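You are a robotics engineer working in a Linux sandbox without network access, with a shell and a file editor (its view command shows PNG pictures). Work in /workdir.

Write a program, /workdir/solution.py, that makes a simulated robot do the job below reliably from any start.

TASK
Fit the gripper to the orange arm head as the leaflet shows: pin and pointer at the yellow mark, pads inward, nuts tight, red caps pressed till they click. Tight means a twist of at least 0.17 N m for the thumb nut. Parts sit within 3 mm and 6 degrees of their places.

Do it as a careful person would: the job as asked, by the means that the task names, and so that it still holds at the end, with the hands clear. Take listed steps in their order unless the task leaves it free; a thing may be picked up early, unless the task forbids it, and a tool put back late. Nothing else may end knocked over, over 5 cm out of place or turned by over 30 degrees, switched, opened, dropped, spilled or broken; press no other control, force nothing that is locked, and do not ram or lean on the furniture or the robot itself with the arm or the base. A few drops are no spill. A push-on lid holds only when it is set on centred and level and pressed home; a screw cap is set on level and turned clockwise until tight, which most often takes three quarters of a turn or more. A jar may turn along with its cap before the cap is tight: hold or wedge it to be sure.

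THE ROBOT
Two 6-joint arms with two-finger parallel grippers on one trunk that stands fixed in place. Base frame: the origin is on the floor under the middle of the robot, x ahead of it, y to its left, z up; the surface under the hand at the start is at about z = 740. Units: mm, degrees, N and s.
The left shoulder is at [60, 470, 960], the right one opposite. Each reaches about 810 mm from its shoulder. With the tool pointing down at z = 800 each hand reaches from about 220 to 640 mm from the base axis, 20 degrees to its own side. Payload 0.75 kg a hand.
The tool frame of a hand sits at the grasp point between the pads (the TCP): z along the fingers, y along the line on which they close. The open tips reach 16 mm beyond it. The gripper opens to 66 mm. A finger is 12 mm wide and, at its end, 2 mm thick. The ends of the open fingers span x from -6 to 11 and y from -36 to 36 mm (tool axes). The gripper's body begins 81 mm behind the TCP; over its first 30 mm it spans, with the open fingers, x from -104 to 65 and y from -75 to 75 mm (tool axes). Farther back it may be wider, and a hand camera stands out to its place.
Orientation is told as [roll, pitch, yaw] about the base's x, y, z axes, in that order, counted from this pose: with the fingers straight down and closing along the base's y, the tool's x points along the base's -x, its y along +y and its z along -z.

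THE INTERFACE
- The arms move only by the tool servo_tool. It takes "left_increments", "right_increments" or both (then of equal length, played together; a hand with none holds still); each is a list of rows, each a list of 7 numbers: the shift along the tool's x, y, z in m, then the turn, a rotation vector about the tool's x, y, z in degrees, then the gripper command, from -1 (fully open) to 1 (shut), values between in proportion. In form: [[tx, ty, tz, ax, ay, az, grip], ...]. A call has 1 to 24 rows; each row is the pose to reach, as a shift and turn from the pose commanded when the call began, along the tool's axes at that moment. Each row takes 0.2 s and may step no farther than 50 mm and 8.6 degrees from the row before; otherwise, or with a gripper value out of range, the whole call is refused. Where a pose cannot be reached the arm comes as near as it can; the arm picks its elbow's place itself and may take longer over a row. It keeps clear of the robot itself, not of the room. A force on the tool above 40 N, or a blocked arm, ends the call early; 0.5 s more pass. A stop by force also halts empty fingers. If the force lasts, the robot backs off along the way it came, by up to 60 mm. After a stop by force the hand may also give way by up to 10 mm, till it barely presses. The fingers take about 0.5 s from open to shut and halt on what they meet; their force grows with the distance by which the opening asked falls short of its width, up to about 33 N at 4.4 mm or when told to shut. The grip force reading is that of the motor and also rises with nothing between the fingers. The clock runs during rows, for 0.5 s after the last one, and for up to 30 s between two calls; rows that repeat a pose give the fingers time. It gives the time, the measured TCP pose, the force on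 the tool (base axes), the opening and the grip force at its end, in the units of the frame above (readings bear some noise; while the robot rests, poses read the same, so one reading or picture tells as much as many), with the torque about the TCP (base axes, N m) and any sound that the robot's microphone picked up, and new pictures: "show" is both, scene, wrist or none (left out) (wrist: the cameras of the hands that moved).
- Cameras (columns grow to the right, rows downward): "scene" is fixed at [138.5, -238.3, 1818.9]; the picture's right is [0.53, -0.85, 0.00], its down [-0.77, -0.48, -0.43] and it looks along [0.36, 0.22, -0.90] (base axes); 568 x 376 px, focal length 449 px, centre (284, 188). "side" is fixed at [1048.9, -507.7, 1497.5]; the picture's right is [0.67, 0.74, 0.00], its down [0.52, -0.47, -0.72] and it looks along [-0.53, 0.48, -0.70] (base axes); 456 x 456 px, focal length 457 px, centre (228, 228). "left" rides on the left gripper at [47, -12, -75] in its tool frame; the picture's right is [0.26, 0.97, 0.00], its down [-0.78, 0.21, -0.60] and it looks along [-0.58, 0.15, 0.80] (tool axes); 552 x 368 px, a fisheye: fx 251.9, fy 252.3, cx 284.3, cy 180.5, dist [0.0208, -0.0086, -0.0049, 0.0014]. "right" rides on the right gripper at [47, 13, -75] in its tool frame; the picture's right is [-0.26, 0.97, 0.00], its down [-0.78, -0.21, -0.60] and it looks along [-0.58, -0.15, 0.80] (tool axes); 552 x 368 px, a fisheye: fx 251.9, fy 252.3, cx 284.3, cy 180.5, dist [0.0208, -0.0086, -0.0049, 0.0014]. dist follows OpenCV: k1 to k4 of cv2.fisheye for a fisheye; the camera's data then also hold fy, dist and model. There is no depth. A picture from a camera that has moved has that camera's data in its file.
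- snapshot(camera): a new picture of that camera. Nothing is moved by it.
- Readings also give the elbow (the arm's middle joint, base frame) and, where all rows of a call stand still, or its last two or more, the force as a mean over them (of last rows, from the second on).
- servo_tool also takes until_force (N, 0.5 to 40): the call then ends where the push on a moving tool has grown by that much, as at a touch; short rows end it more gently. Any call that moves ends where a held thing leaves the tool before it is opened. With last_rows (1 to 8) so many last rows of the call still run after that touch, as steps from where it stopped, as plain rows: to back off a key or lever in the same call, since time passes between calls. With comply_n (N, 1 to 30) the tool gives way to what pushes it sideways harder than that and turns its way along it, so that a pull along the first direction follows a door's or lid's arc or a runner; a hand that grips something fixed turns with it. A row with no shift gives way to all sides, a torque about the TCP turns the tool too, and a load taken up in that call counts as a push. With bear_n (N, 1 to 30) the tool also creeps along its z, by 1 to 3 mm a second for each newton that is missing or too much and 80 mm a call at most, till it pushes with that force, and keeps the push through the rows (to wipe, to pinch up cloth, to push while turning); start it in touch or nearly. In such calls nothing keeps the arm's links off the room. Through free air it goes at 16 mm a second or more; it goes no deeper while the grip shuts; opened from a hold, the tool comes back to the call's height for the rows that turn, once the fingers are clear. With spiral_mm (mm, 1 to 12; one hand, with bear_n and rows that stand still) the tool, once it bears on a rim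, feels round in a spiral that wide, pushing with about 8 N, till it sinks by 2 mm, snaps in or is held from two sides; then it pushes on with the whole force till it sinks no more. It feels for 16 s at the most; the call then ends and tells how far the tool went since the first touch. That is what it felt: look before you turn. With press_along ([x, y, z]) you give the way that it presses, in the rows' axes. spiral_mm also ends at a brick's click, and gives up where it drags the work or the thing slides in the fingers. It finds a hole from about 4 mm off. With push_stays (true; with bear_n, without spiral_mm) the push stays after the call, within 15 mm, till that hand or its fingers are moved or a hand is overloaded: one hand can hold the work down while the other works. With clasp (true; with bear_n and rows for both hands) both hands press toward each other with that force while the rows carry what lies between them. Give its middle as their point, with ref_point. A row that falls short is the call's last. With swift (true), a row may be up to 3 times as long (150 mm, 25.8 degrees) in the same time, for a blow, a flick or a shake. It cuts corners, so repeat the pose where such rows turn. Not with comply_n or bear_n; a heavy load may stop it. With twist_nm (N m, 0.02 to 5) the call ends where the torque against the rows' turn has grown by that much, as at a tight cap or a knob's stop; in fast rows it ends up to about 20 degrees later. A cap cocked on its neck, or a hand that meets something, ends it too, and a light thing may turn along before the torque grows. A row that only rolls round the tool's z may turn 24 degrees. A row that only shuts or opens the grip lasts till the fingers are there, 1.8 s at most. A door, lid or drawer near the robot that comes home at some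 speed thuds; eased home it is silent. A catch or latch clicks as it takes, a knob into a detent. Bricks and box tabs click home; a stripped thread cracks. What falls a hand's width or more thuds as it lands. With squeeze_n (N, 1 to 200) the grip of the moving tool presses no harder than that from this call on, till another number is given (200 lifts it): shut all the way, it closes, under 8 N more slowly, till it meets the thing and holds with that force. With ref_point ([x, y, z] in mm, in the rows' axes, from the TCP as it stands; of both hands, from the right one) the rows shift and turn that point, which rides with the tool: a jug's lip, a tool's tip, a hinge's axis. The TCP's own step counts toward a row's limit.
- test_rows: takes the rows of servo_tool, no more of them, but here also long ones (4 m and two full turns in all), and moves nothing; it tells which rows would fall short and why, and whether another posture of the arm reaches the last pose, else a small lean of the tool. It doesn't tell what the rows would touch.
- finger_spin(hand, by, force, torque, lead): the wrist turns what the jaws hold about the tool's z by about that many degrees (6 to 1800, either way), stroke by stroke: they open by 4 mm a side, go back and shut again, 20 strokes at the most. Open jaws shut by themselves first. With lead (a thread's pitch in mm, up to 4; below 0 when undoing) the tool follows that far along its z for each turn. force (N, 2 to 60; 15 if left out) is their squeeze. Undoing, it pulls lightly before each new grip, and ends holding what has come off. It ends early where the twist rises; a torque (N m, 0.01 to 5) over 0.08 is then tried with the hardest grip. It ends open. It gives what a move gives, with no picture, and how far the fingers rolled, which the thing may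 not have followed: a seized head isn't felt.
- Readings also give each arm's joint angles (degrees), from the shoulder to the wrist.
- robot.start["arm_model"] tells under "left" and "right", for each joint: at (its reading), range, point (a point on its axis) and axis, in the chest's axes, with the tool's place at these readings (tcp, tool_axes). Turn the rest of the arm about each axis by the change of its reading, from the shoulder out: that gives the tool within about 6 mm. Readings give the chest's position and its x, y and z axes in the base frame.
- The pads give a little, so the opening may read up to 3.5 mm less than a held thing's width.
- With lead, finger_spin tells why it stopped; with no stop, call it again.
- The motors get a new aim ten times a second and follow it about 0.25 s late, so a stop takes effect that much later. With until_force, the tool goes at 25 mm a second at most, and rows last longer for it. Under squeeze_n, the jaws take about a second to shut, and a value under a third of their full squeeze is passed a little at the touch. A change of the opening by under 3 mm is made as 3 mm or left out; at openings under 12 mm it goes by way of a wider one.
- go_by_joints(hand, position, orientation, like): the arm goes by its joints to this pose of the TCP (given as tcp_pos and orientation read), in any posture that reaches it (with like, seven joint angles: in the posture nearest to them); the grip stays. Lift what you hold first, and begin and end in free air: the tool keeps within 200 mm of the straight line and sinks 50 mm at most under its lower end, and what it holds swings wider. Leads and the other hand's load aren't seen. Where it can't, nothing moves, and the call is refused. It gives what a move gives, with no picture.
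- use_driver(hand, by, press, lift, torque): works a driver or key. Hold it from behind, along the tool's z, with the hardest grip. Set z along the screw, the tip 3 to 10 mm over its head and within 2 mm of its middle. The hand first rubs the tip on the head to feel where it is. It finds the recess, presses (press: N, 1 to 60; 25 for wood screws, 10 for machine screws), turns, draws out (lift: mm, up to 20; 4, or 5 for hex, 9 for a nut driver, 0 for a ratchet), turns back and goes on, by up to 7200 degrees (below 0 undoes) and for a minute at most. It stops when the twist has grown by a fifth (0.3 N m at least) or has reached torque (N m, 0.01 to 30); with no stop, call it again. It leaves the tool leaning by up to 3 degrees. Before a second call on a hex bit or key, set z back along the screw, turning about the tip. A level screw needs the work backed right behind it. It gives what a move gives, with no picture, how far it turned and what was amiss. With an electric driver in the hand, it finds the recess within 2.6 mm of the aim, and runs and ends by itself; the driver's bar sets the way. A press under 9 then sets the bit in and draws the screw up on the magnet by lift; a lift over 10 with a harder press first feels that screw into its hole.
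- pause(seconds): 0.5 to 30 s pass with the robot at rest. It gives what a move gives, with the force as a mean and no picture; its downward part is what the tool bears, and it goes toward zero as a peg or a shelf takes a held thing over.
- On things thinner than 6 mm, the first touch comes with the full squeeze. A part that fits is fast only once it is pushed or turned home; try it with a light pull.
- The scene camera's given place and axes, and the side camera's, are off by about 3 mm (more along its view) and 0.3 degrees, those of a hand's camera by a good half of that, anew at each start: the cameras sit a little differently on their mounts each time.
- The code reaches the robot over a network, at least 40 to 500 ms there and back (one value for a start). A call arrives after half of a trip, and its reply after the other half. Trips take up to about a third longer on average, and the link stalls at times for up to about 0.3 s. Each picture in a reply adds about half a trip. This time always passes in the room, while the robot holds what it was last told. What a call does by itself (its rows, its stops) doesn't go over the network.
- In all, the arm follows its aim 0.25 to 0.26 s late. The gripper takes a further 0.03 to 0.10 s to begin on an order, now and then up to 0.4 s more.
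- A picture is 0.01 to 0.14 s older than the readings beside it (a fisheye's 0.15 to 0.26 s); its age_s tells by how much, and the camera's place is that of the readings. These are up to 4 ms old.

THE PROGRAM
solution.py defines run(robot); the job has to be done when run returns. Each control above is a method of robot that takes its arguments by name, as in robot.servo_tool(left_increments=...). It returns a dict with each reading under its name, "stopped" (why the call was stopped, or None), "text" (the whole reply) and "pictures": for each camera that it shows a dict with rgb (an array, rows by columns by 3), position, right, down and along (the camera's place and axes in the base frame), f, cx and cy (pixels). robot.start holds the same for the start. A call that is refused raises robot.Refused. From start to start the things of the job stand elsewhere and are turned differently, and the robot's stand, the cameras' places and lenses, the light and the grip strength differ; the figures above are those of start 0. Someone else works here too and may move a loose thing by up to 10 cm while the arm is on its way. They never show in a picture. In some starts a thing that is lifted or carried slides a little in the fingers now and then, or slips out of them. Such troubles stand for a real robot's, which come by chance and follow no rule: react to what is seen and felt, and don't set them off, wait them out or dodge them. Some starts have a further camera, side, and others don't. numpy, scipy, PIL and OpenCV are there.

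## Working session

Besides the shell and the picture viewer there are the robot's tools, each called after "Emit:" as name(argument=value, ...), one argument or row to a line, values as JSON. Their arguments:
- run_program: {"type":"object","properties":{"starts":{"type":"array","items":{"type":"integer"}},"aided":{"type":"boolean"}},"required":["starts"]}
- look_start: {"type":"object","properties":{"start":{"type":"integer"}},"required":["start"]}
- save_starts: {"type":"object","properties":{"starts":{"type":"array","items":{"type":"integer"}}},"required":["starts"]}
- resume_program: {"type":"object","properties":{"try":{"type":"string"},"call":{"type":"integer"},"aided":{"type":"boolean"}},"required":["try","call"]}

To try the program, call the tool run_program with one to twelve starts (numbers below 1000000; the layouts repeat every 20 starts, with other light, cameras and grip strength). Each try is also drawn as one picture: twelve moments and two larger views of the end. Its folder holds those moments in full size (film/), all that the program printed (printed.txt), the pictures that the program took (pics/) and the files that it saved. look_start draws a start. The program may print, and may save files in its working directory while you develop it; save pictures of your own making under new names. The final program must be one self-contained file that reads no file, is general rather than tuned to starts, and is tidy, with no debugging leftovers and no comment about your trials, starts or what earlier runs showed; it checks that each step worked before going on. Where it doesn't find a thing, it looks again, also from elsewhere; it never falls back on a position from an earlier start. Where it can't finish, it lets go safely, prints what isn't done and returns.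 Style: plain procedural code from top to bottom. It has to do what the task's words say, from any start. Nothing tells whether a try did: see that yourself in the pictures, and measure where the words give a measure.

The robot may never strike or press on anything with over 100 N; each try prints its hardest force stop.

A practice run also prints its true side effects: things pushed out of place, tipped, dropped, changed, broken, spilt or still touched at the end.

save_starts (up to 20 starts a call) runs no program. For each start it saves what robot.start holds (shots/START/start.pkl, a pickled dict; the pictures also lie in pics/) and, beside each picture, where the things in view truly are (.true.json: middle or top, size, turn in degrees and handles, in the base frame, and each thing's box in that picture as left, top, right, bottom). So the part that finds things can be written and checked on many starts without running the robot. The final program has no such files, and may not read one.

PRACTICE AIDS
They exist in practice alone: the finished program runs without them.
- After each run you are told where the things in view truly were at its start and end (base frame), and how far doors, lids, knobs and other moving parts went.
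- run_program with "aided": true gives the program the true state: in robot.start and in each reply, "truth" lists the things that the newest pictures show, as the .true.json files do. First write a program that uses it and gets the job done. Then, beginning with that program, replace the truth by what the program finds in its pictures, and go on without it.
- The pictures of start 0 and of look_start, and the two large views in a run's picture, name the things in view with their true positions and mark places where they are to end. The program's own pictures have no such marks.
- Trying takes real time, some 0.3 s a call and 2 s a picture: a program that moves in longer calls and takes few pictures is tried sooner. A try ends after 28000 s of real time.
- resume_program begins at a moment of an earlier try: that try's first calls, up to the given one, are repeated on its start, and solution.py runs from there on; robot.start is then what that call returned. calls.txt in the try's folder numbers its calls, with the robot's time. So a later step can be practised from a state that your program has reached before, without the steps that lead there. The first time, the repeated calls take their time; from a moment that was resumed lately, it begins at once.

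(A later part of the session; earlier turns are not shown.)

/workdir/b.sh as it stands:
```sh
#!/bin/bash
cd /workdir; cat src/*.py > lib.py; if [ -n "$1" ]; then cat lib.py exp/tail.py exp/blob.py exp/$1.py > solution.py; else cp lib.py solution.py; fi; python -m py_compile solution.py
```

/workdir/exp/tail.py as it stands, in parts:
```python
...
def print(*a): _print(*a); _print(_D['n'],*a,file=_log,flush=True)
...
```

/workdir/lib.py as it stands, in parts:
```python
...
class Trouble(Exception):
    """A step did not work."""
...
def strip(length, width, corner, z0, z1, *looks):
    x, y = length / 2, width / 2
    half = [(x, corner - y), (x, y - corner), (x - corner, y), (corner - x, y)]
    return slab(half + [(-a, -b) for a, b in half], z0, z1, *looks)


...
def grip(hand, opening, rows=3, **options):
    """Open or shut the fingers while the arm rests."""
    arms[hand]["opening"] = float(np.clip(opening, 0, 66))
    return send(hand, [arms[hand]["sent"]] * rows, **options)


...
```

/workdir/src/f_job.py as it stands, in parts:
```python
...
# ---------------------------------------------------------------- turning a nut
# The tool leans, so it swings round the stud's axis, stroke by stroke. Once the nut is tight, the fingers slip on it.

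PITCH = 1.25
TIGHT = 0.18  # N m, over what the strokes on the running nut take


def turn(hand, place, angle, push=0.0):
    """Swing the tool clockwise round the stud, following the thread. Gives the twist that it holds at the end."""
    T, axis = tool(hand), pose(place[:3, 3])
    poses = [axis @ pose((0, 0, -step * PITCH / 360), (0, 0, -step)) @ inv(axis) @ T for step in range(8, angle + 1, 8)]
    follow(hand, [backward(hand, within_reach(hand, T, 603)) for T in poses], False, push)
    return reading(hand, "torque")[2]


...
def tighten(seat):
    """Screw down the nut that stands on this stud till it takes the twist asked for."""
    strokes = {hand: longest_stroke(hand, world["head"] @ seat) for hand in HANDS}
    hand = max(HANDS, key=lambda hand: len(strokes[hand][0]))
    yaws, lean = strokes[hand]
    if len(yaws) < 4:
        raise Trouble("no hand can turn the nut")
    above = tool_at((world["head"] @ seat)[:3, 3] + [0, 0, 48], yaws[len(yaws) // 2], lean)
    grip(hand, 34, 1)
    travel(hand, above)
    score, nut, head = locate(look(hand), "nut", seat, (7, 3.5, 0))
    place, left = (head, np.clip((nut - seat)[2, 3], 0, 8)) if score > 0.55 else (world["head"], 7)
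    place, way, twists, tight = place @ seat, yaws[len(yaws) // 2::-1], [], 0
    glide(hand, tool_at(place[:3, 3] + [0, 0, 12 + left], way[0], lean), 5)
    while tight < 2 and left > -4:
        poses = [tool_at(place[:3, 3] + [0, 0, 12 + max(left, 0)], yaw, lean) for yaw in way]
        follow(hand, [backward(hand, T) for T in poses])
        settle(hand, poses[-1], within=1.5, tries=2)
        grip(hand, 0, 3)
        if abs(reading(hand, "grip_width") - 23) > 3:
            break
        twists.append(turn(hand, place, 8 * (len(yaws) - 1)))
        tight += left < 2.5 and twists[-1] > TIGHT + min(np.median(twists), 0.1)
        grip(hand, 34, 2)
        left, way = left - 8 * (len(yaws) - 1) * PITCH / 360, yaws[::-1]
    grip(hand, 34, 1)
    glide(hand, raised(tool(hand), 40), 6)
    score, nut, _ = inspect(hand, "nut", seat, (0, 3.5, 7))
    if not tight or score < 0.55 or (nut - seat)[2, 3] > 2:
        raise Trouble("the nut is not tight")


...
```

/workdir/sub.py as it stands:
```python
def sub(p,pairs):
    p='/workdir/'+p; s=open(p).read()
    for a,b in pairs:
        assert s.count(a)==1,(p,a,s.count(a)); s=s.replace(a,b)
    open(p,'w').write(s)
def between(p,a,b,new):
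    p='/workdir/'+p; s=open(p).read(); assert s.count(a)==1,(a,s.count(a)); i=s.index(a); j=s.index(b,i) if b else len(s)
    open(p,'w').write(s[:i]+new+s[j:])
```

```bash
cd /workdir; cat runs/024_start81/log.txt | cut -c1-150
```

```text
 276 longest_stroke right 136 lean 31
 277 measure_head f0.75 [ 0.4  0.2 -0.1 -0.   0.4  0.1]
 277 locate v0 0.84 [-0.1  0.   6.9] e [0.84 0.84 0.27] c [0.68 0.68 0.54] TRUE 490 -40 888 y-176 t0
 284 free nut 48 yaw -18.5 Mz 0.05 Max 0.07 M6 -0.06 F [-5. -8. -0.] w23.1 g34 tip [ 1.  -0.7 23. ] 
 288 free nut -89 yaw -18.5 Mz 0.07 Max 0.10 M6 0.02 F [-6. -9. -1.] w22.8 g33 tip [ 0.4 -0.4 19.4] 
 292 free nut 135 yaw -18.4 Mz 0.08 Max 0.11 M6 -0.01 F [-4. -7.  1.] w23.1 g33 tip [ 0.3 -0.5 18. ] 
 296 free nut -2 yaw -18.2 Mz 0.08 Max 0.11 M6 -0.03 F [-8. -9.  0.] w22.8 g33 tip [ 0.2 -0.5 17.6] 
 300 free nut -138 yaw -18.2 Mz 0.10 Max 0.14 M6 0.01 F [ -7. -10.   1.] w23.1 g34 tip [ 0.1 -0.5 17.8] 
 304 free nut 88 yaw -17.4 Mz 0.05 Max 0.07 M6 0.06 F [-5. -6.  0.] w22.8 g33 tip [ 0.  -0.6 17.2] 
 308 free nut -48 yaw -17.9 Mz 0.07 Max 0.10 M6 0.08 F [-6. -8.  1.] w23.1 g33 tip [ 0.3 -0.6 16.4] 
 312 free nut 176 yaw -18.1 Mz 0.10 Max 0.14 M6 0.10 F [-6. -9.  0.] w22.8 g33 tip [-0.3 -0.2 15.9] 
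 316 free nut 39 yaw -17.6 Mz 0.06 Max 0.09 M6 0.04 F [-6. -8.  0.] w23.1 g33 tip [ 0.3 -0.5 14.6] 
 320 free nut -96 yaw -18.3 Mz 0.09 Max 0.13 M6 0.05 F [ -7. -10.   0.] w22.8 g33 tip [-0.5 -0.2 15.2] 
 324 free nut 127 yaw -17.9 Mz 0.05 Max 0.08 M6 -0.01 F [-4. -7.  1.] w23.1 g33 tip [ 0.2 -0.4 14.2] 
 328 free nut -7 yaw -18.4 Mz 0.08 Max 0.11 M6 -0.08 F [-5. -8. -1.] w22.8 g33 tip [-0.1 -0.3 13.3] 
 332 free nut -143 yaw -17.6 Mz 0.07 Max 0.10 M6 0.09 F [-5. -8.  0.] w23.1 g33 tip [-0.1 -0.4 13.5] 
 336 free nut 83 yaw -18.2 Mz 0.11 Max 0.14 M6 -0.01 F [-6. -7. -0.] w22.8 g33 tip [ 0.4 -0.5 13.1] 
 339 start nut 82 yaw 117.1 Mz -0.08 Max -0.12 M6 -0.01 F [-9. -5.  0.] w23.1 g33 tip [-0.5 -0.7 11.4] 
 340 step0 nut 78 yaw 113.5 Mz 0.09 Max 0.14 M6 0.00 F [10.  6. -1.] w23.1 g33 tip [-0.5 -0.7 11.5] 
 341 step0 nut 75 yaw 109.8 Mz 0.08 Max 0.12 M6 0.17 F [8. 5. 1.] w23.1 g33 tip [-0.5 -0.6 11.4] 
 342 step0 nut 71 yaw 105.8 Mz 0.07 Max 0.10 M6 0.11 F [8. 4. 1.] w23.1 g33 tip [-0.6 -0.5 11.5] 
 343 step0 nut 66 yaw 101.6 Mz 0.11 Max 0.14 M6 0.17 F [ 8.  6. -0.] w23.1 g33 tip [-0.6 -0.5 11.5] 
 344 step0 nut 62 yaw 97.6 Mz 0.11 Max 0.14 M6 0.14 F [ 6.  4. -0.] w23.1 g33 tip [-0.7 -0.4 11.5] 
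 345 step0 nut 58 yaw 93.6 Mz 0.11 Max 0.14 M6 -0.01 F [ 7.  5. -0.] w23.1 g33 tip [-0.6 -0.4 11.4] 
 346 step0 nut 54 yaw 89.6 Mz 0.13 Max 0.15 M6 0.01 F [6. 4. 0.] w23.1 g33 tip [-0.6 -0.4 11.4] 
 347 step0 nut 50 yaw 85.8 Mz 0.09 Max 0.11 M6 0.01 F [7. 4. 0.] w23.1 g33 tip [-0.7 -0.3 11.3] 
 348 step0 nut 45 yaw 81.4 Mz 0.11 Max 0.13 M6 0.03 F [6. 4. 1.] w23.1 g33 tip [-0.7 -0.4 11.2] 
 349 step0 nut 41 yaw 77.6 Mz 0.11 Max 0.13 M6 0.03 F [ 6.  3. -1.] w23.1 g33 tip [-0.6 -0.4 11.3] 
 350 step0 nut 37 yaw 73.7 Mz 0.11 Max 0.12 M6 0.19 F [4. 3. 1.] w23.1 g33 tip [-0.6 -0.4 11.2] 
 351 step0 nut 33 yaw 69.4 Mz 0.09 Max 0.10 M6 0.07 F [ 4.  3. -1.] w23.1 g33 tip [-0.6 -0.2 11.3] 
 352 step0 nut 29 yaw 66.1 Mz 0.07 Max 0.08 M6 0.13 F [4. 2. 0.] w23.1 g33 tip [-0.5 -0.1 11.2] 
 353 step0 nut 24 yaw 61.6 Mz 0.10 Max 0.11 M6 0.07 F [5. 4. 1.] w23.1 g33 tip [-0.6 -0.2 11.5] 
 354 step0 nut 20 yaw 57.7 Mz 0.10 Max 0.11 M6 0.05 F [5. 4. 0.] w23.1 g34 tip [-0.6 -0.2 11.5] 
 355 step0 nut 16 yaw 53.5 Mz 0.08 Max 0.09 M6 0.09 F [4. 2. 1.] w23.1 g33 tip [-0.6 -0.3 11.4] 
 356 step0 nut 12 yaw 49.5 Mz 0.09 Max 0.09 M6 -0.01 F [ 4.  3. -0.] w23.1 g33 tip [-0.6 -0.2 11.4] 
 357 step0 nut 8 yaw 45.6 Mz 0.07 Max 0.07 M6 0.10 F [ 2.  2. -1.] w23.1 g33 tip [-0.5 -0.4 11.3] 
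 358 step0 nut 3 yaw 41.2 Mz 0.07 Max 0.08 M6 0.00 F [-5. -6.  1.] w23.1 g33 tip [-0.6 -0.2 11.1] 
 359 step0 nut -1 yaw 37.1 Mz 0.06 Max 0.07 M6 -0.06 F [-6. -7.  1.] w22.8 g33 tip [-0.5 -0.1 11.2] 
 360 step0 nut -5 yaw 33.5 Mz 0.04 Max 0.05 M6 -0.05 F [-5. -7.  1.] w22.8 g33 tip [-0.6 -0.3 11.2] 
 361 step0 nut -9 yaw 29.4 Mz 0.10 Max 0.12 M6 0.01 F [-3. -6.  1.] w22.8 g33 tip [-0.6 -0.3 11.3] 
 362 step0 nut -13 yaw 25.3 Mz 0.04 Max 0.06 M6 -0.03 F [-4. -6. -0.] w22.8 g33 tip [-0.6 -0.3 11.3] 
 363 step0 nut -17 yaw 21.3 Mz 0.07 Max 0.09 M6 -0.02 F [-6. -7.  1.] w22.8 g33 tip [-0.5 -0.2 11.2] 
 364 step0 nut -21 yaw 17.5 Mz 0.07 Max 0.09 M6 -0.04 F [-6. -7.  1.] w22.8 g33 tip [-0.6 -0.1 11.2] 
 365 step0 nut -25 yaw 13.3 Mz 0.08 Max 0.11 M6 -0.04 F [-6. -8.  1.] w22.8 g33 tip [-0.6 -0.2 11.3] 
 366 step0 nut -29 yaw 9.5 Mz 0.09 Max 0.11 M6 0.02 F [-4. -6.  0.] w22.8 g33 tip [-0.5 -0.2 11.2] 
 367 step0 nut -34 yaw 5.5 Mz 0.11 Max 0.13 M6 0.02 F [-5. -6. -0.] w22.8 g33 tip [-0.4 -0.2 11.3] 
 368 step0 nut -38 yaw 1.1 Mz 0.07 Max 0.10 M6 -0.07 F [-5. -7.  1.] w22.8 g33 tip [-0.3 -0.1 11.2] 
 369 step0 nut -42 yaw -2.6 Mz 0.08 Max 0.11 M6 -0.03 F [-5. -7. -1.] w22.8 g33 tip [-0.3 -0.  11.2] 
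 370 step0 nut -46 yaw -6.6 Mz 0.06 Max 0.09 M6 0.02 F [-5. -8. -0.] w22.8 g33 tip [-0.7 -0.4 11.2] 
 371 step0 nut -51 yaw -10.7 Mz 0.12 Max 0.16 M6 -0.02 F [-6. -8. -0.] w22.8 g33 tip [-0.7 -0.3 11.3] 
 372 step0 nut -55 yaw -14.6 Mz 0.12 Max 0.15 M6 0.10 F [-4. -7. -0.] w22.8 g33 tip [-0.2 -0.2 11. ] 
 373 step0 nut -58 yaw -18.3 Mz 0.10 Max 0.13 M6 0.05 F [-6. -8.  0.] w22.8 g33 tip [-0.2 -0.3 11. ] 
 376 start nut -59 yaw 117.4 Mz -0.07 Max -0.11 M6 -0.03 F [-11.  -6.  -1.] w23.1 g33 tip [-0.7  0.  12.5] 
 377 step1 nut -62 yaw 113.9 Mz 0.09 Max 0.13 M6 0.09 F [11.  6.  0.] w23.1 g33 tip [-0.7 -0.1 12.6] 
 378 step1 nut -66 yaw 110.0 Mz 0.08 Max 0.12 M6 0.12 F [ 9.  6. -1.] w23.1 g34 tip [-0.6 -0.3 12.8] 
 379 step1 nut -70 yaw 105.9 Mz 0.10 Max 0.14 M6 0.16 F [ 8.  5. -0.] w23.1 g33 tip [-0.6 -0.4 12.7] 
 380 step1 nut -74 yaw 101.7 Mz 0.07 Max 0.11 M6 0.14 F [ 8.  6. -1.] w23.1 g33 tip [-0.6 -0.4 12.8] 
 381 step1 nut -78 yaw 97.7 Mz 0.10 Max 0.14 M6 0.01 F [9. 6. 0.] w23.1 g33 tip [-0.8 -0.2 12.8] 
 382 step1 nut -81 yaw 93.9 Mz 0.16 Max 0.19 M6 0.16 F [ 8.  4. -0.] w23.1 g33 tip [-0.8 -0.1 12.7] 
 383 step1 nut -85 yaw 89.8 Mz 0.11 Max 0.13 M6 0.05 F [7. 4. 0.] w23.1 g33 tip [-0.8 -0.2 12.7] 
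 384 step1 nut -89 yaw 85.9 Mz 0.10 Max 0.12 M6 0.10 F [ 7.  4. -0.] w23.1 g33 tip [-0.6 -0.4 12.6] 
 385 step1 nut -93 yaw 81.8 Mz 0.12 Max 0.15 M6 0.12 F [7. 4. 1.] w23.1 g33 tip [-0.6 -0.4 12.6] 
 386 step1 nut -97 yaw 77.9 Mz 0.09 Max 0.11 M6 0.10 F [ 7.  4. -0.] w23.1 g33 tip [-0.5 -0.4 12.6] 
 387 step1 nut -100 yaw 73.9 Mz 0.12 Max 0.13 M6 0.01 F [4. 3. 0.] w23.1 g34 tip [-0.6 -0.2 12.7] 
 388 step1 nut -104 yaw 69.8 Mz 0.12 Max 0.13 M6 0.15 F [3. 3. 2.] w23.1 g33 tip [-0.5 -0.1 12.6] 
 389 step1 nut -108 yaw 65.7 Mz 0.09 Max 0.10 M6 0.02 F [4. 3. 1.] w23.1 g33 tip [-0.3 -0.3 12.8] 
 390 step1 nut -112 yaw 61.5 Mz 0.08 Max 0.09 M6 0.03 F [5. 3. 1.] w23.1 g33 tip [-0.4 -0.2 12.8] 
 391 step1 nut -115 yaw 57.6 Mz 0.10 Max 0.11 M6 0.01 F [6. 5. 0.] w23.1 g33 tip [-0.7 -0.3 12.6] 
 392 step1 nut -119 yaw 53.4 Mz 0.10 Max 0.11 M6 0.02 F [6. 3. 0.] w23.1 g34 tip [-0.6 -0.2 12.6] 
 393 step1 nut -123 yaw 49.4 Mz 0.11 Max 0.12 M6 0.01 F [ 6.  4. -1.] w23.1 g33 tip [-0.4 -0.2 12.6] 
 394 step1 nut -126 yaw 45.8 Mz 0.08 Max 0.09 M6 0.09 F [6. 4. 0.] w23.1 g33 tip [-0.4 -0.1 12.6] 
 395 step1 nut -130 yaw 41.8 Mz 0.09 Max 0.09 M6 0.07 F [-4. -4.  0.] w23.1 g33 tip [-0.5 -0.1 12.8] 
 396 step1 nut -135 yaw 37.6 Mz 0.12 Max 0.13 M6 0.08 F [-4. -6. -0.] w23.1 g33 tip [-0.5 -0.1 12.8] 
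 397 step1 nut -136 yaw 33.8 Mz 0.14 Max 0.15 M6 0.09 F [-4. -6.  0.] w22.8 g33 tip [-0.2  0.1 12.6] 
 398 step1 nut -140 yaw 29.7 Mz 0.18 Max 0.19 M6 0.05 F [-3. -6. -0.] w22.8 g33 tip [-0.2 -0.1 12.6] 
 399 step1 nut -143 yaw 25.8 Mz 0.21 Max 0.23 M6 0.09 F [-4. -7.  0.] w22.8 g33 tip [-0.1 -0.  12.5] 
 400 step1 nut -146 yaw 21.7 Mz 0.27 Max 0.28 M6 0.16 F [-3. -6. -1.] w22.8 g33 tip [-0.2 -0.1 12.5] 
 401 step1 nut -148 yaw 18.0 Mz 0.30 Max 0.32 M6 0.18 F [-5. -6.  1.] w22.8 g33 tip [ 0.   0.1 12.4] 
 402 step1 nut -151 yaw 14.2 Mz 0.32 Max 0.33 M6 0.32 F [-3. -5.  1.] w22.8 g33 tip [ 0.1 -0.  12.5] 
 403 step1 nut -154 yaw 10.3 Mz 0.46 Max 0.48 M6 0.34 F [-3. -5.  0.] w22.8 g33 tip [ 0.1 -0.1 12.5] 
 404 step1 nut -156 yaw 6.6 Mz 0.46 Max 0.48 M6 0.40 F [-4. -7.  1.] w22.8 g33 tip [-0.  -0.2 12.6] 
 405 step1 nut -159 yaw 2.5 Mz 0.53 Max 0.55 M6 0.48 F [-4. -7.  1.] w22.8 g33 tip [ 0.2 -0.4 12.6] 
 406 step1 nut -160 yaw -1.8 Mz 0.32 Max 0.34 M6 0.26 F [-3. -7. -0.] w23.1 g32 tip [ 0.4 -0.5 12.6] 
 407 step1 nut -160 yaw -5.7 Mz 0.34 Max 0.36 M6 0.31 F [-4. -7.  0.] w23.1 g33 tip [ 0.4 -0.4 12.6] 
 408 step1 nut -160 yaw -9.9 Mz 0.31 Max 0.34 M6 0.25 F [-4. -7.  1.] w23.1 g33 tip [-0.  -0.3 12.7] 
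 409 step1 nut -160 yaw -14.0 Mz 0.24 Max 0.27 M6 0.16 F [-5. -8. -0.] w23.1 g34 tip [-0.3 -0.4 12.7] 
 410 step1 nut -160 yaw -18.0 Mz 0.18 Max 0.21 M6 0.13 F [-5. -8.  1.] w23.1 g33 tip [ 0.  -0.4 12.8] 
 413 start nut -160 yaw 117.2 Mz -0.06 Max -0.11 M6 0.05 F [-10.  -6.  -0.] w23.1 g33 tip [-0.4 -0.6 12.1] 
 414 step2 nut -161 yaw 114.1 Mz 0.36 Max 0.40 M6 0.35 F [9. 5. 0.] w23.1 g33 tip [-0.6 -0.2 12.1] 
 415 step2 nut -161 yaw 110.2 Mz 0.33 Max 0.37 M6 0.28 F [10.  6.  1.] w23.1 g33 tip [-0.7 -0.  12.1] 
 416 step2 nut -161 yaw 106.0 Mz 0.26 Max 0.30 M6 0.21 F [8. 6. 0.] w23.1 g34 tip [-0.6 -0.3 12.1] 
 417 step2 nut -161 yaw 101.7 Mz 0.18 Max 0.21 M6 0.14 F [8. 4. 0.] w23.1 g34 tip [-0.5 -0.3 12.1] 
 418 step2 nut -161 yaw 97.6 Mz 0.20 Max 0.23 M6 0.08 F [9. 6. 0.] w22.8 g33 tip [-0.7  0.  12.1] 
 419 step2 nut -161 yaw 94.2 Mz 0.35 Max 0.37 M6 0.29 F [ 7.  4. -0.] w22.8 g33 tip [-0.6  0.2 12.1] 
 420 step2 nut -161 yaw 90.5 Mz 0.47 Max 0.49 M6 0.38 F [ 8.  6. -0.] w22.8 g33 tip [-0.6  0.4 12.1] 
 421 step2 nut -162 yaw 86.1 Mz 0.37 Max 0.39 M6 0.36 F [7. 4. 0.] w22.8 g33 tip [-0.6  0.6 11.9] 
 422 step2 nut -162 yaw 82.0 Mz 0.38 Max 0.40 M6 0.26 F [ 7.  5. -0.] w23.1 g33 tip [-0.6  0.6 11.8] 
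 423 step2 nut -162 yaw 77.9 Mz 0.28 Max 0.30 M6 0.22 F [ 6.  5. -0.] w23.1 g33 tip [-0.5  0.  12. ] 
 424 step2 nut -162 yaw 73.6 Mz 0.20 Max 0.21 M6 0.13 F [ 6.  4. -0.] w23.1 g33 tip [-0.2  1.  11.9] 
 425 step2 nut -162 yaw 69.8 Mz 0.15 Max 0.16 M6 0.10 F [ 7.  5. -0.] w22.8 g34 tip [-0.4  0.2 11.9] 
 426 step2 nut -162 yaw 65.6 Mz 0.20 Max 0.21 M6 0.10 F [ 5.  4. -1.] w22.8 g33 tip [-0.3  0.3 11.9] 
 427 step2 nut -162 yaw 62.3 Mz 0.41 Max 0.42 M6 0.33 F [ 5.  3. -1.] w22.8 g34 tip [-0.   0.7 12. ] 
 428 step2 nut -163 yaw 58.3 Mz 0.49 Max 0.50 M6 0.39 F [8. 5. 0.] w22.8 g33 tip [ 0.4  1.  12. ] 
 429 step2 nut -163 yaw 54.2 Mz 0.34 Max 0.34 M6 0.22 F [7. 5. 0.] w23.1 g33 tip [ 0.3  1.  11.9] 
 430 step2 nut -163 yaw 50.0 Mz 0.32 Max 0.33 M6 0.26 F [6. 4. 0.] w23.1 g33 tip [-0.1  0.4 11.8] 
 431 step2 nut -163 yaw 45.9 Mz 0.22 Max 0.23 M6 0.22 F [ 5.  2. -0.] w23.1 g34 tip [ 0.   0.4 11.8] 
 432 step2 nut -163 yaw 41.8 Mz 0.21 Max 0.22 M6 0.13 F [-2. -4. -2.] w23.1 g33 tip [-0.3 -0.1 11.7] 
 433 step2 nut -163 yaw 37.3 Mz 0.08 Max 0.09 M6 0.01 F [-3. -5.  1.] w22.8 g33 tip [-0.2  0.2 11.6] 
 434 step2 nut -163 yaw 33.7 Mz 0.25 Max 0.26 M6 0.11 F [-4. -6. -0.] w22.8 g33 tip [ 0.   0.2 11.6] 
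 435 step2 nut -163 yaw 30.0 Mz 0.43 Max 0.44 M6 0.32 F [-2. -4.  1.] w22.8 g33 tip [ 0.3  0.3 11.7] 
 436 step2 nut -164 yaw 25.9 Mz 0.39 Max 0.40 M6 0.31 F [-4. -6.  1.] w22.8 g32 tip [ 0.2  0.2 11.7] 
 437 step2 nut -164 yaw 22.0 Mz 0.32 Max 0.33 M6 0.27 F [-3. -6. -0.] w23.1 g33 tip [ 0.3  0.2 11.7] 
 438 step2 nut -164 yaw 18.1 Mz 0.33 Max 0.35 M6 0.24 F [-3. -6.  0.] w23.1 g33 tip [ 0.4  0.1 11.7] 
 439 step2 nut -164 yaw 13.7 Mz 0.19 Max 0.20 M6 0.18 F [-3. -6. -1.] w23.1 g33 tip [ 0.7  0.1 11.6] 
 440 step2 nut -164 yaw 9.7 Mz 0.22 Max 0.23 M6 0.17 F [-4. -5.  0.] w23.1 g33 tip [ 1.   0.  11.7] 
 441 step2 nut -164 yaw 5.4 Mz 0.14 Max 0.16 M6 0.02 F [-4. -6.  1.] w22.8 g33 tip [ 0.7  0.  11.7] 
 442 step2 nut -164 yaw 1.8 Mz 0.24 Max 0.26 M6 0.22 F [-3. -6. -0.] w22.8 g33 tip [ 0.5 -0.1 11.7] 
 443 step2 nut -164 yaw -1.8 Mz 0.44 Max 0.46 M6 0.39 F [-3. -9. -0.] w22.8 g32 tip [ 1.1 -0.4 11.8] 
 444 step2 nut -165 yaw -5.9 Mz 0.39 Max 0.40 M6 0.30 F [-3. -7.  1.] w22.8 g33 tip [ 1.4 -0.5 11.8] 
 445 step2 nut -165 yaw -10.0 Mz 0.36 Max 0.38 M6 0.38 F [-3. -8.  0.] w23.1 g33 tip [ 0.8 -0.5 11.6] 
 446 step2 nut -165 yaw -14.3 Mz 0.27 Max 0.29 M6 0.29 F [-4. -7.  1.] w23.1 g33 tip [ 0.8 -0.6 11.5] 
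 447 step2 nut -165 yaw -18.3 Mz 0.20 Max 0.22 M6 0.18 F [-4. -8. -0.] w23.1 g33 tip [ 0.7 -0.7 11.7] 
 451   loosened nut -165 yaw 83.2 Mz -0.15 Max -0.17 M6 -0.06 F [-6. -3. -1.] w23.1 g32 tip [-0.6  0.1 12.2] 
 455 h12 nut -165 yaw -17.7 Mz 0.22 Max 0.23 M6 0.21 F [-5. -8.  1.] w23.1 g33 tip [ 2.7 -1.3 13.3] 
 459 h12 nut -166 yaw 54.6 Mz 0.52 Max 0.53 M6 0.40 F [ 7.  4. -1.] w22.8 g33 tip [ 0.2  0.5 13.2] 
 464   loosened nut -165 yaw 82.7 Mz -0.14 Max -0.15 M6 -0.13 F [-5. -2. -0.] w23.1 g32 tip [-0.4  0.4 13.5] 
 468 h15 nut -166 yaw -18.7 Mz 0.18 Max 0.18 M6 0.15 F [-5. -8.  0.] w23.1 g33 tip [ 3.3 -1.5 15.1] 
 472 h15 nut -166 yaw 54.5 Mz 0.39 Max 0.39 M6 0.29 F [ 6.  4. -1.] w22.8 g33 tip [ 0.2  0.8 15.4] 
 478   loosened nut -165 yaw 82.8 Mz -0.18 Max -0.19 M6 -0.18 F [-5. -4. -0.] w22.8 g33 tip [-0.6  1.1 11.3] 
 483 h18 nut -166 yaw -18.1 Mz 0.15 Max 0.16 M6 0.13 F [-4. -7. -0.] w23.1 g33 tip [ 2.2 -1.3 19.2] 
 487 h18 nut -166 yaw 54.4 Mz 0.42 Max 0.43 M6 0.31 F [ 6.  4. -1.] w22.8 g32 tip [ 0.4  1.1 16.7] 
 491   loosened nut -166 yaw 83.0 Mz -0.18 Max -0.19 M6 -0.16 F [-6. -4. -0.] w22.8 g33 tip [-0.5  0.7 14.2] 
 495 h10 nut -166 yaw -18.0 Mz 0.29 Max 0.29 M6 0.27 F [-2. -7.  0.] w23.1 g33 tip [ 3.  -1.6 10. ] 
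 499 h10 nut -166 yaw 54.3 Mz 0.42 Max 0.43 M6 0.30 F [ 8.  4. -0.] w22.8 g33 tip [0.2 0.9 9.9] 
 503   loosened nut -166 yaw 82.9 Mz -0.15 Max -0.16 M6 -0.08 F [-6. -4.  1.] w22.8 g33 tip [-0.5  1.7 14. ] 
 507 dx-3 nut -166 yaw -18.3 Mz 0.26 Max 0.29 M6 0.20 F [-3. -7. -0.] w23.1 g32 tip [ 0.1 -0.4 14.6] 
 511 dx-3 nut -167 yaw 54.2 Mz 0.26 Max 0.28 M6 0.17 F [ 6.  4. -0.] w22.8 g33 tip [-2.5 -3.1 13.9] 
 517   loosened nut -166 yaw 82.8 Mz -0.17 Max -0.18 M6 -0.14 F [-5. -4.  1.] w22.8 g33 tip [-0.7  0.7 13.8] 
 523 dx3 nut -167 yaw -18.4 Mz 0.24 Max 0.23 M6 0.21 F [-3. -7.  0.] w23.1 g33 tip [ 4.5 -2.1 11.9] 
 527 dx3 nut -167 yaw 54.1 Mz 0.47 Max 0.47 M6 0.32 F [ 6.  4. -0.] w22.8 g33 tip [ 1.7  3.  15.7] 
 531   loosened nut -167 yaw 82.8 Mz -0.15 Max -0.16 M6 -0.15 F [-7. -4. -1.] w22.8 g33 tip [-0.2  2.2 13.9] 
 535   [st] stopped in row 14 (right hand): the held thing left the tool; the commanded pose is now the measured one
 535 dx6 nut -167 yaw 6.8 Mz -0.05 Max 0.01 M6 -0.02 F [ 3.  4. -0.] w0.0 g26 tip [17.4 -1.  22.8] stopped in row 14 (right hand): the held thing left
 540 dx6 nut -167 yaw 53.7 Mz 0.25 Max 0.22 M6 0.17 F [17. 16. -6.] w21.0 g33 tip [ 6.9  9.4 13.5] 
 544   loosened nut -167 yaw 82.8 Mz -0.09 Max -0.10 M6 -0.06 F [-6. -3. -1.] w22.8 g33 tip [-0.3  1.2 17.3] 
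 549 slow nut -168 yaw -18.5 Mz 0.25 Max 0.27 M6 0.16 F [-4. -8.  0.] w23.1 g33 tip [ 1.2 -0.9 14.5] 
 553 slow nut -168 yaw 53.8 Mz 0.40 Max 0.40 M6 0.24 F [6. 4. 0.] w22.8 g33 tip [ 0.8  1.8 14.4] 
 557   loosened nut -168 yaw 82.8 Mz -0.17 Max -0.18 M6 -0.12 F [-7. -4.  0.] w22.8 g33 tip [-0.3  1.8 14.2] 
 561 push nut -168 yaw -18.7 Mz 0.24 Max 0.27 M6 0.18 F [-4. -6.  3.] w23.4 g32 tip [-0.8 -0.2 10.3] 
 565 push nut -168 yaw 54.1 Mz 0.32 Max 0.33 M6 0.27 F [6. 4. 4.] w22.8 g33 tip [-1.7 -1.6 12.9] 
 569   loosened nut -168 yaw 82.8 Mz -0.14 Max -0.15 M6 -0.11 F [-6. -3.  0.] w22.8 g32 tip [-0.6  0.8 15.2] 
 573   [st] stopped in row 2 (right hand): the torque grew by the amount asked; the commanded pose is now the measured one
 573 twist0.15 nut -168 yaw 114.8 Mz -0.25 Max -0.28 M6 -0.20 F [-7. -4. -3.] w22.8 g33 tip [-0.6 -0.9 13.9] stopped in row 2 (right hand): the torque
 578   [st] stopped in row 3 (right hand): the torque grew by the amount asked; the commanded pose is now the measured one
 578 twist0.15 nut -168 yaw 113.4 Mz -0.16 Max -0.18 M6 -0.14 F [-5. -3. -3.] w22.8 g33 tip [-1.4  0.4 12. ] stopped in row 3 (right hand): the torque
 584   loosened nut -168 yaw 82.7 Mz -0.09 Max -0.09 M6 -0.10 F [-5. -3.  0.] w22.8 g33 tip [-0.2  3.  15.4] 
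 588   [st] stopped in row 2 (right hand): the torque grew by the amount asked; the commanded pose is now the measured one
 588 twist0.20 nut -168 yaw 114.3 Mz -0.20 Max -0.22 M6 -0.22 F [-6. -3. -1.] w22.8 g33 tip [-1.   0.  14.5] stopped in row 2 (right hand): the torque
 593   [st] stopped in row 3 (right hand): the torque grew by the amount asked; the commanded pose is now the measured one
 593 twist0.20 nut -168 yaw 113.9 Mz -0.17 Max -0.20 M6 -0.16 F [-6. -2. -3.] w22.8 g33 tip [-0.4 -1.4 13.5] stopped in row 3 (right hand): the torque
 599   loosened nut -167 yaw 82.3 Mz -0.10 Max -0.11 M6 -0.08 F [-6. -3.  0.] w22.8 g33 tip [-0.5  1.4 13.7] 
 603   [st] stopped in row 3 (right hand): the torque grew by the amount asked; the commanded pose is now the measured one
 603 twist0.25 nut -167 yaw 112.9 Mz -0.09 Max -0.11 M6 -0.11 F [-5. -2. -4.] w22.8 g33 tip [-1.2  0.2 14.5] stopped in row 3 (right hand): the torque
 609 twist0.25 nut -168 yaw 53.9 Mz 0.47 Max 0.47 M6 0.33 F [ 6.  4. -1.] w22.8 g33 tip [-0.   0.7 15.3] 
 614   loosened nut -167 yaw 82.4 Mz -0.19 Max -0.20 M6 -0.19 F [-4. -3.  0.] w22.8 g33 tip [-0.6  0.8 13.8] 
 618   [st] stopped in row 3 (right hand): the torque grew by the amount asked; the commanded pose is now the measured one
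 618 twist0.30 nut -167 yaw 112.2 Mz 0.00 Max -0.04 M6 -0.00 F [-5. -3. -3.] w22.8 g33 tip [ 0.1 -2.9 14.2] stopped in row 3 (right hand): the torque 
 623 twist0.30 nut -167 yaw 54.4 Mz 0.39 Max 0.39 M6 0.24 F [ 6.  4. -0.] w22.8 g33 tip [ 0.5  1.3 15.5] 
624 calls 624 views 1 cpu 5 time 1179.3 settle [0.38 0.88]
```

```bash
cd /workdir && export OMP_NUM_THREADS=1 && : > exp/blob.py && cat > x2.py <<'E'
from sub import *
sub('src/f_job.py',[
('''# The tool leans, so it swings round the stud's axis, stroke by stroke. Once the nut is tight, the fingers slip on it.

PITCH = 1.25
TIGHT = 0.18  # N m, over what the strokes on the running nut take
''','''# The tool leans, so it swings round the stud's axis, stroke by stroke. Once the nut is tight, the fingers slip over its
# twelve corners, and the twist rises and falls every 30 degrees.

PITCH = 1.25
TIGHT = 0.17 + 0.11  # N m: the twist asked for, and what the joints' friction adds to the reading
'''),
('''    if len(yaws) < 4:
        raise Trouble("no hand can turn the nut")''','''    stroke = 8 * (len(yaws) - 1)
    if stroke < 40:
        raise Trouble("no hand can turn the nut")'''),
('''    place, way, twists, tight = place @ seat, yaws[len(yaws) // 2::-1], [], 0''','''    place, way, tight = place @ seat, yaws[len(yaws) // 2::-1], False'''),
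('''    while tight < 2 and left > -4:''','''    while not tight and left > -4:'''),
('''        twists.append(turn(hand, place, 8 * (len(yaws) - 1)))
        tight += left < 2.5 and twists[-1] > TIGHT + min(np.median(twists), 0.1)
        grip(hand, 34, 2)
        left, way = left - 8 * (len(yaws) - 1) * PITCH / 360, yaws[::-1]
''','''        twists = [turn(hand, place, 8) for _ in range(4 if left < 2 else 0)]
        tight = max(twists, default=0) > TIGHT
        turn(hand, place, min(stroke - 8 * len(twists), 32 if tight else stroke), 2 if left > 6 else 0)
        grip(hand, 34, 2)
        left, way = left - stroke * PITCH / 360, yaws[::-1]
'''),
])
E
python x2.py && ./b.sh full && cat > x3.py <<'E'
from dv import *
import glob
for f in sorted(glob.glob('runs/022_start*/log.txt')):
    print(f[5:16],[l.split('longest_stroke')[1].strip() for l in open(f) if 'longest_stroke' in l][:4])
E
python x3.py
```

```text
022_start80 ['left 40 lean 31', 'right 136 lean 31', 'left 176 lean 8', 'right 16 lean 38']
022_start81 ['left 64 lean 31', 'right 136 lean 31', 'left 64 lean 31', 'right 136 lean 31']
022_start82 ['left 40 lean 31', 'right 136 lean 31', 'left 176 lean 8', 'right 16 lean 38']
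022_start83 ['left 128 lean 16', 'right 136 lean 31', 'left 176 lean 0', 'right 16 lean 38']
022_start84 ['left 40 lean 31', 'right 136 lean 24', 'left 40 lean 31', 'right 136 lean 24']
022_start86 ['left 40 lean 31', 'right 136 lean 31', 'left 160 lean 8', 'right 16 lean 38']
022_start87 []
022_start88 ['left 64 lean 31', 'right 136 lean 31', 'left 176 lean 0', 'right 16 lean 38']
022_start89 ['left 40 lean 31', 'right 120 lean 24', 'left 176 lean 8', 'right 16 lean 38']
022_start90 ['left 40 lean 31', 'right 136 lean 31', 'left 176 lean 8', 'right 16 lean 38']
022_start93 []
022_start98 []
```

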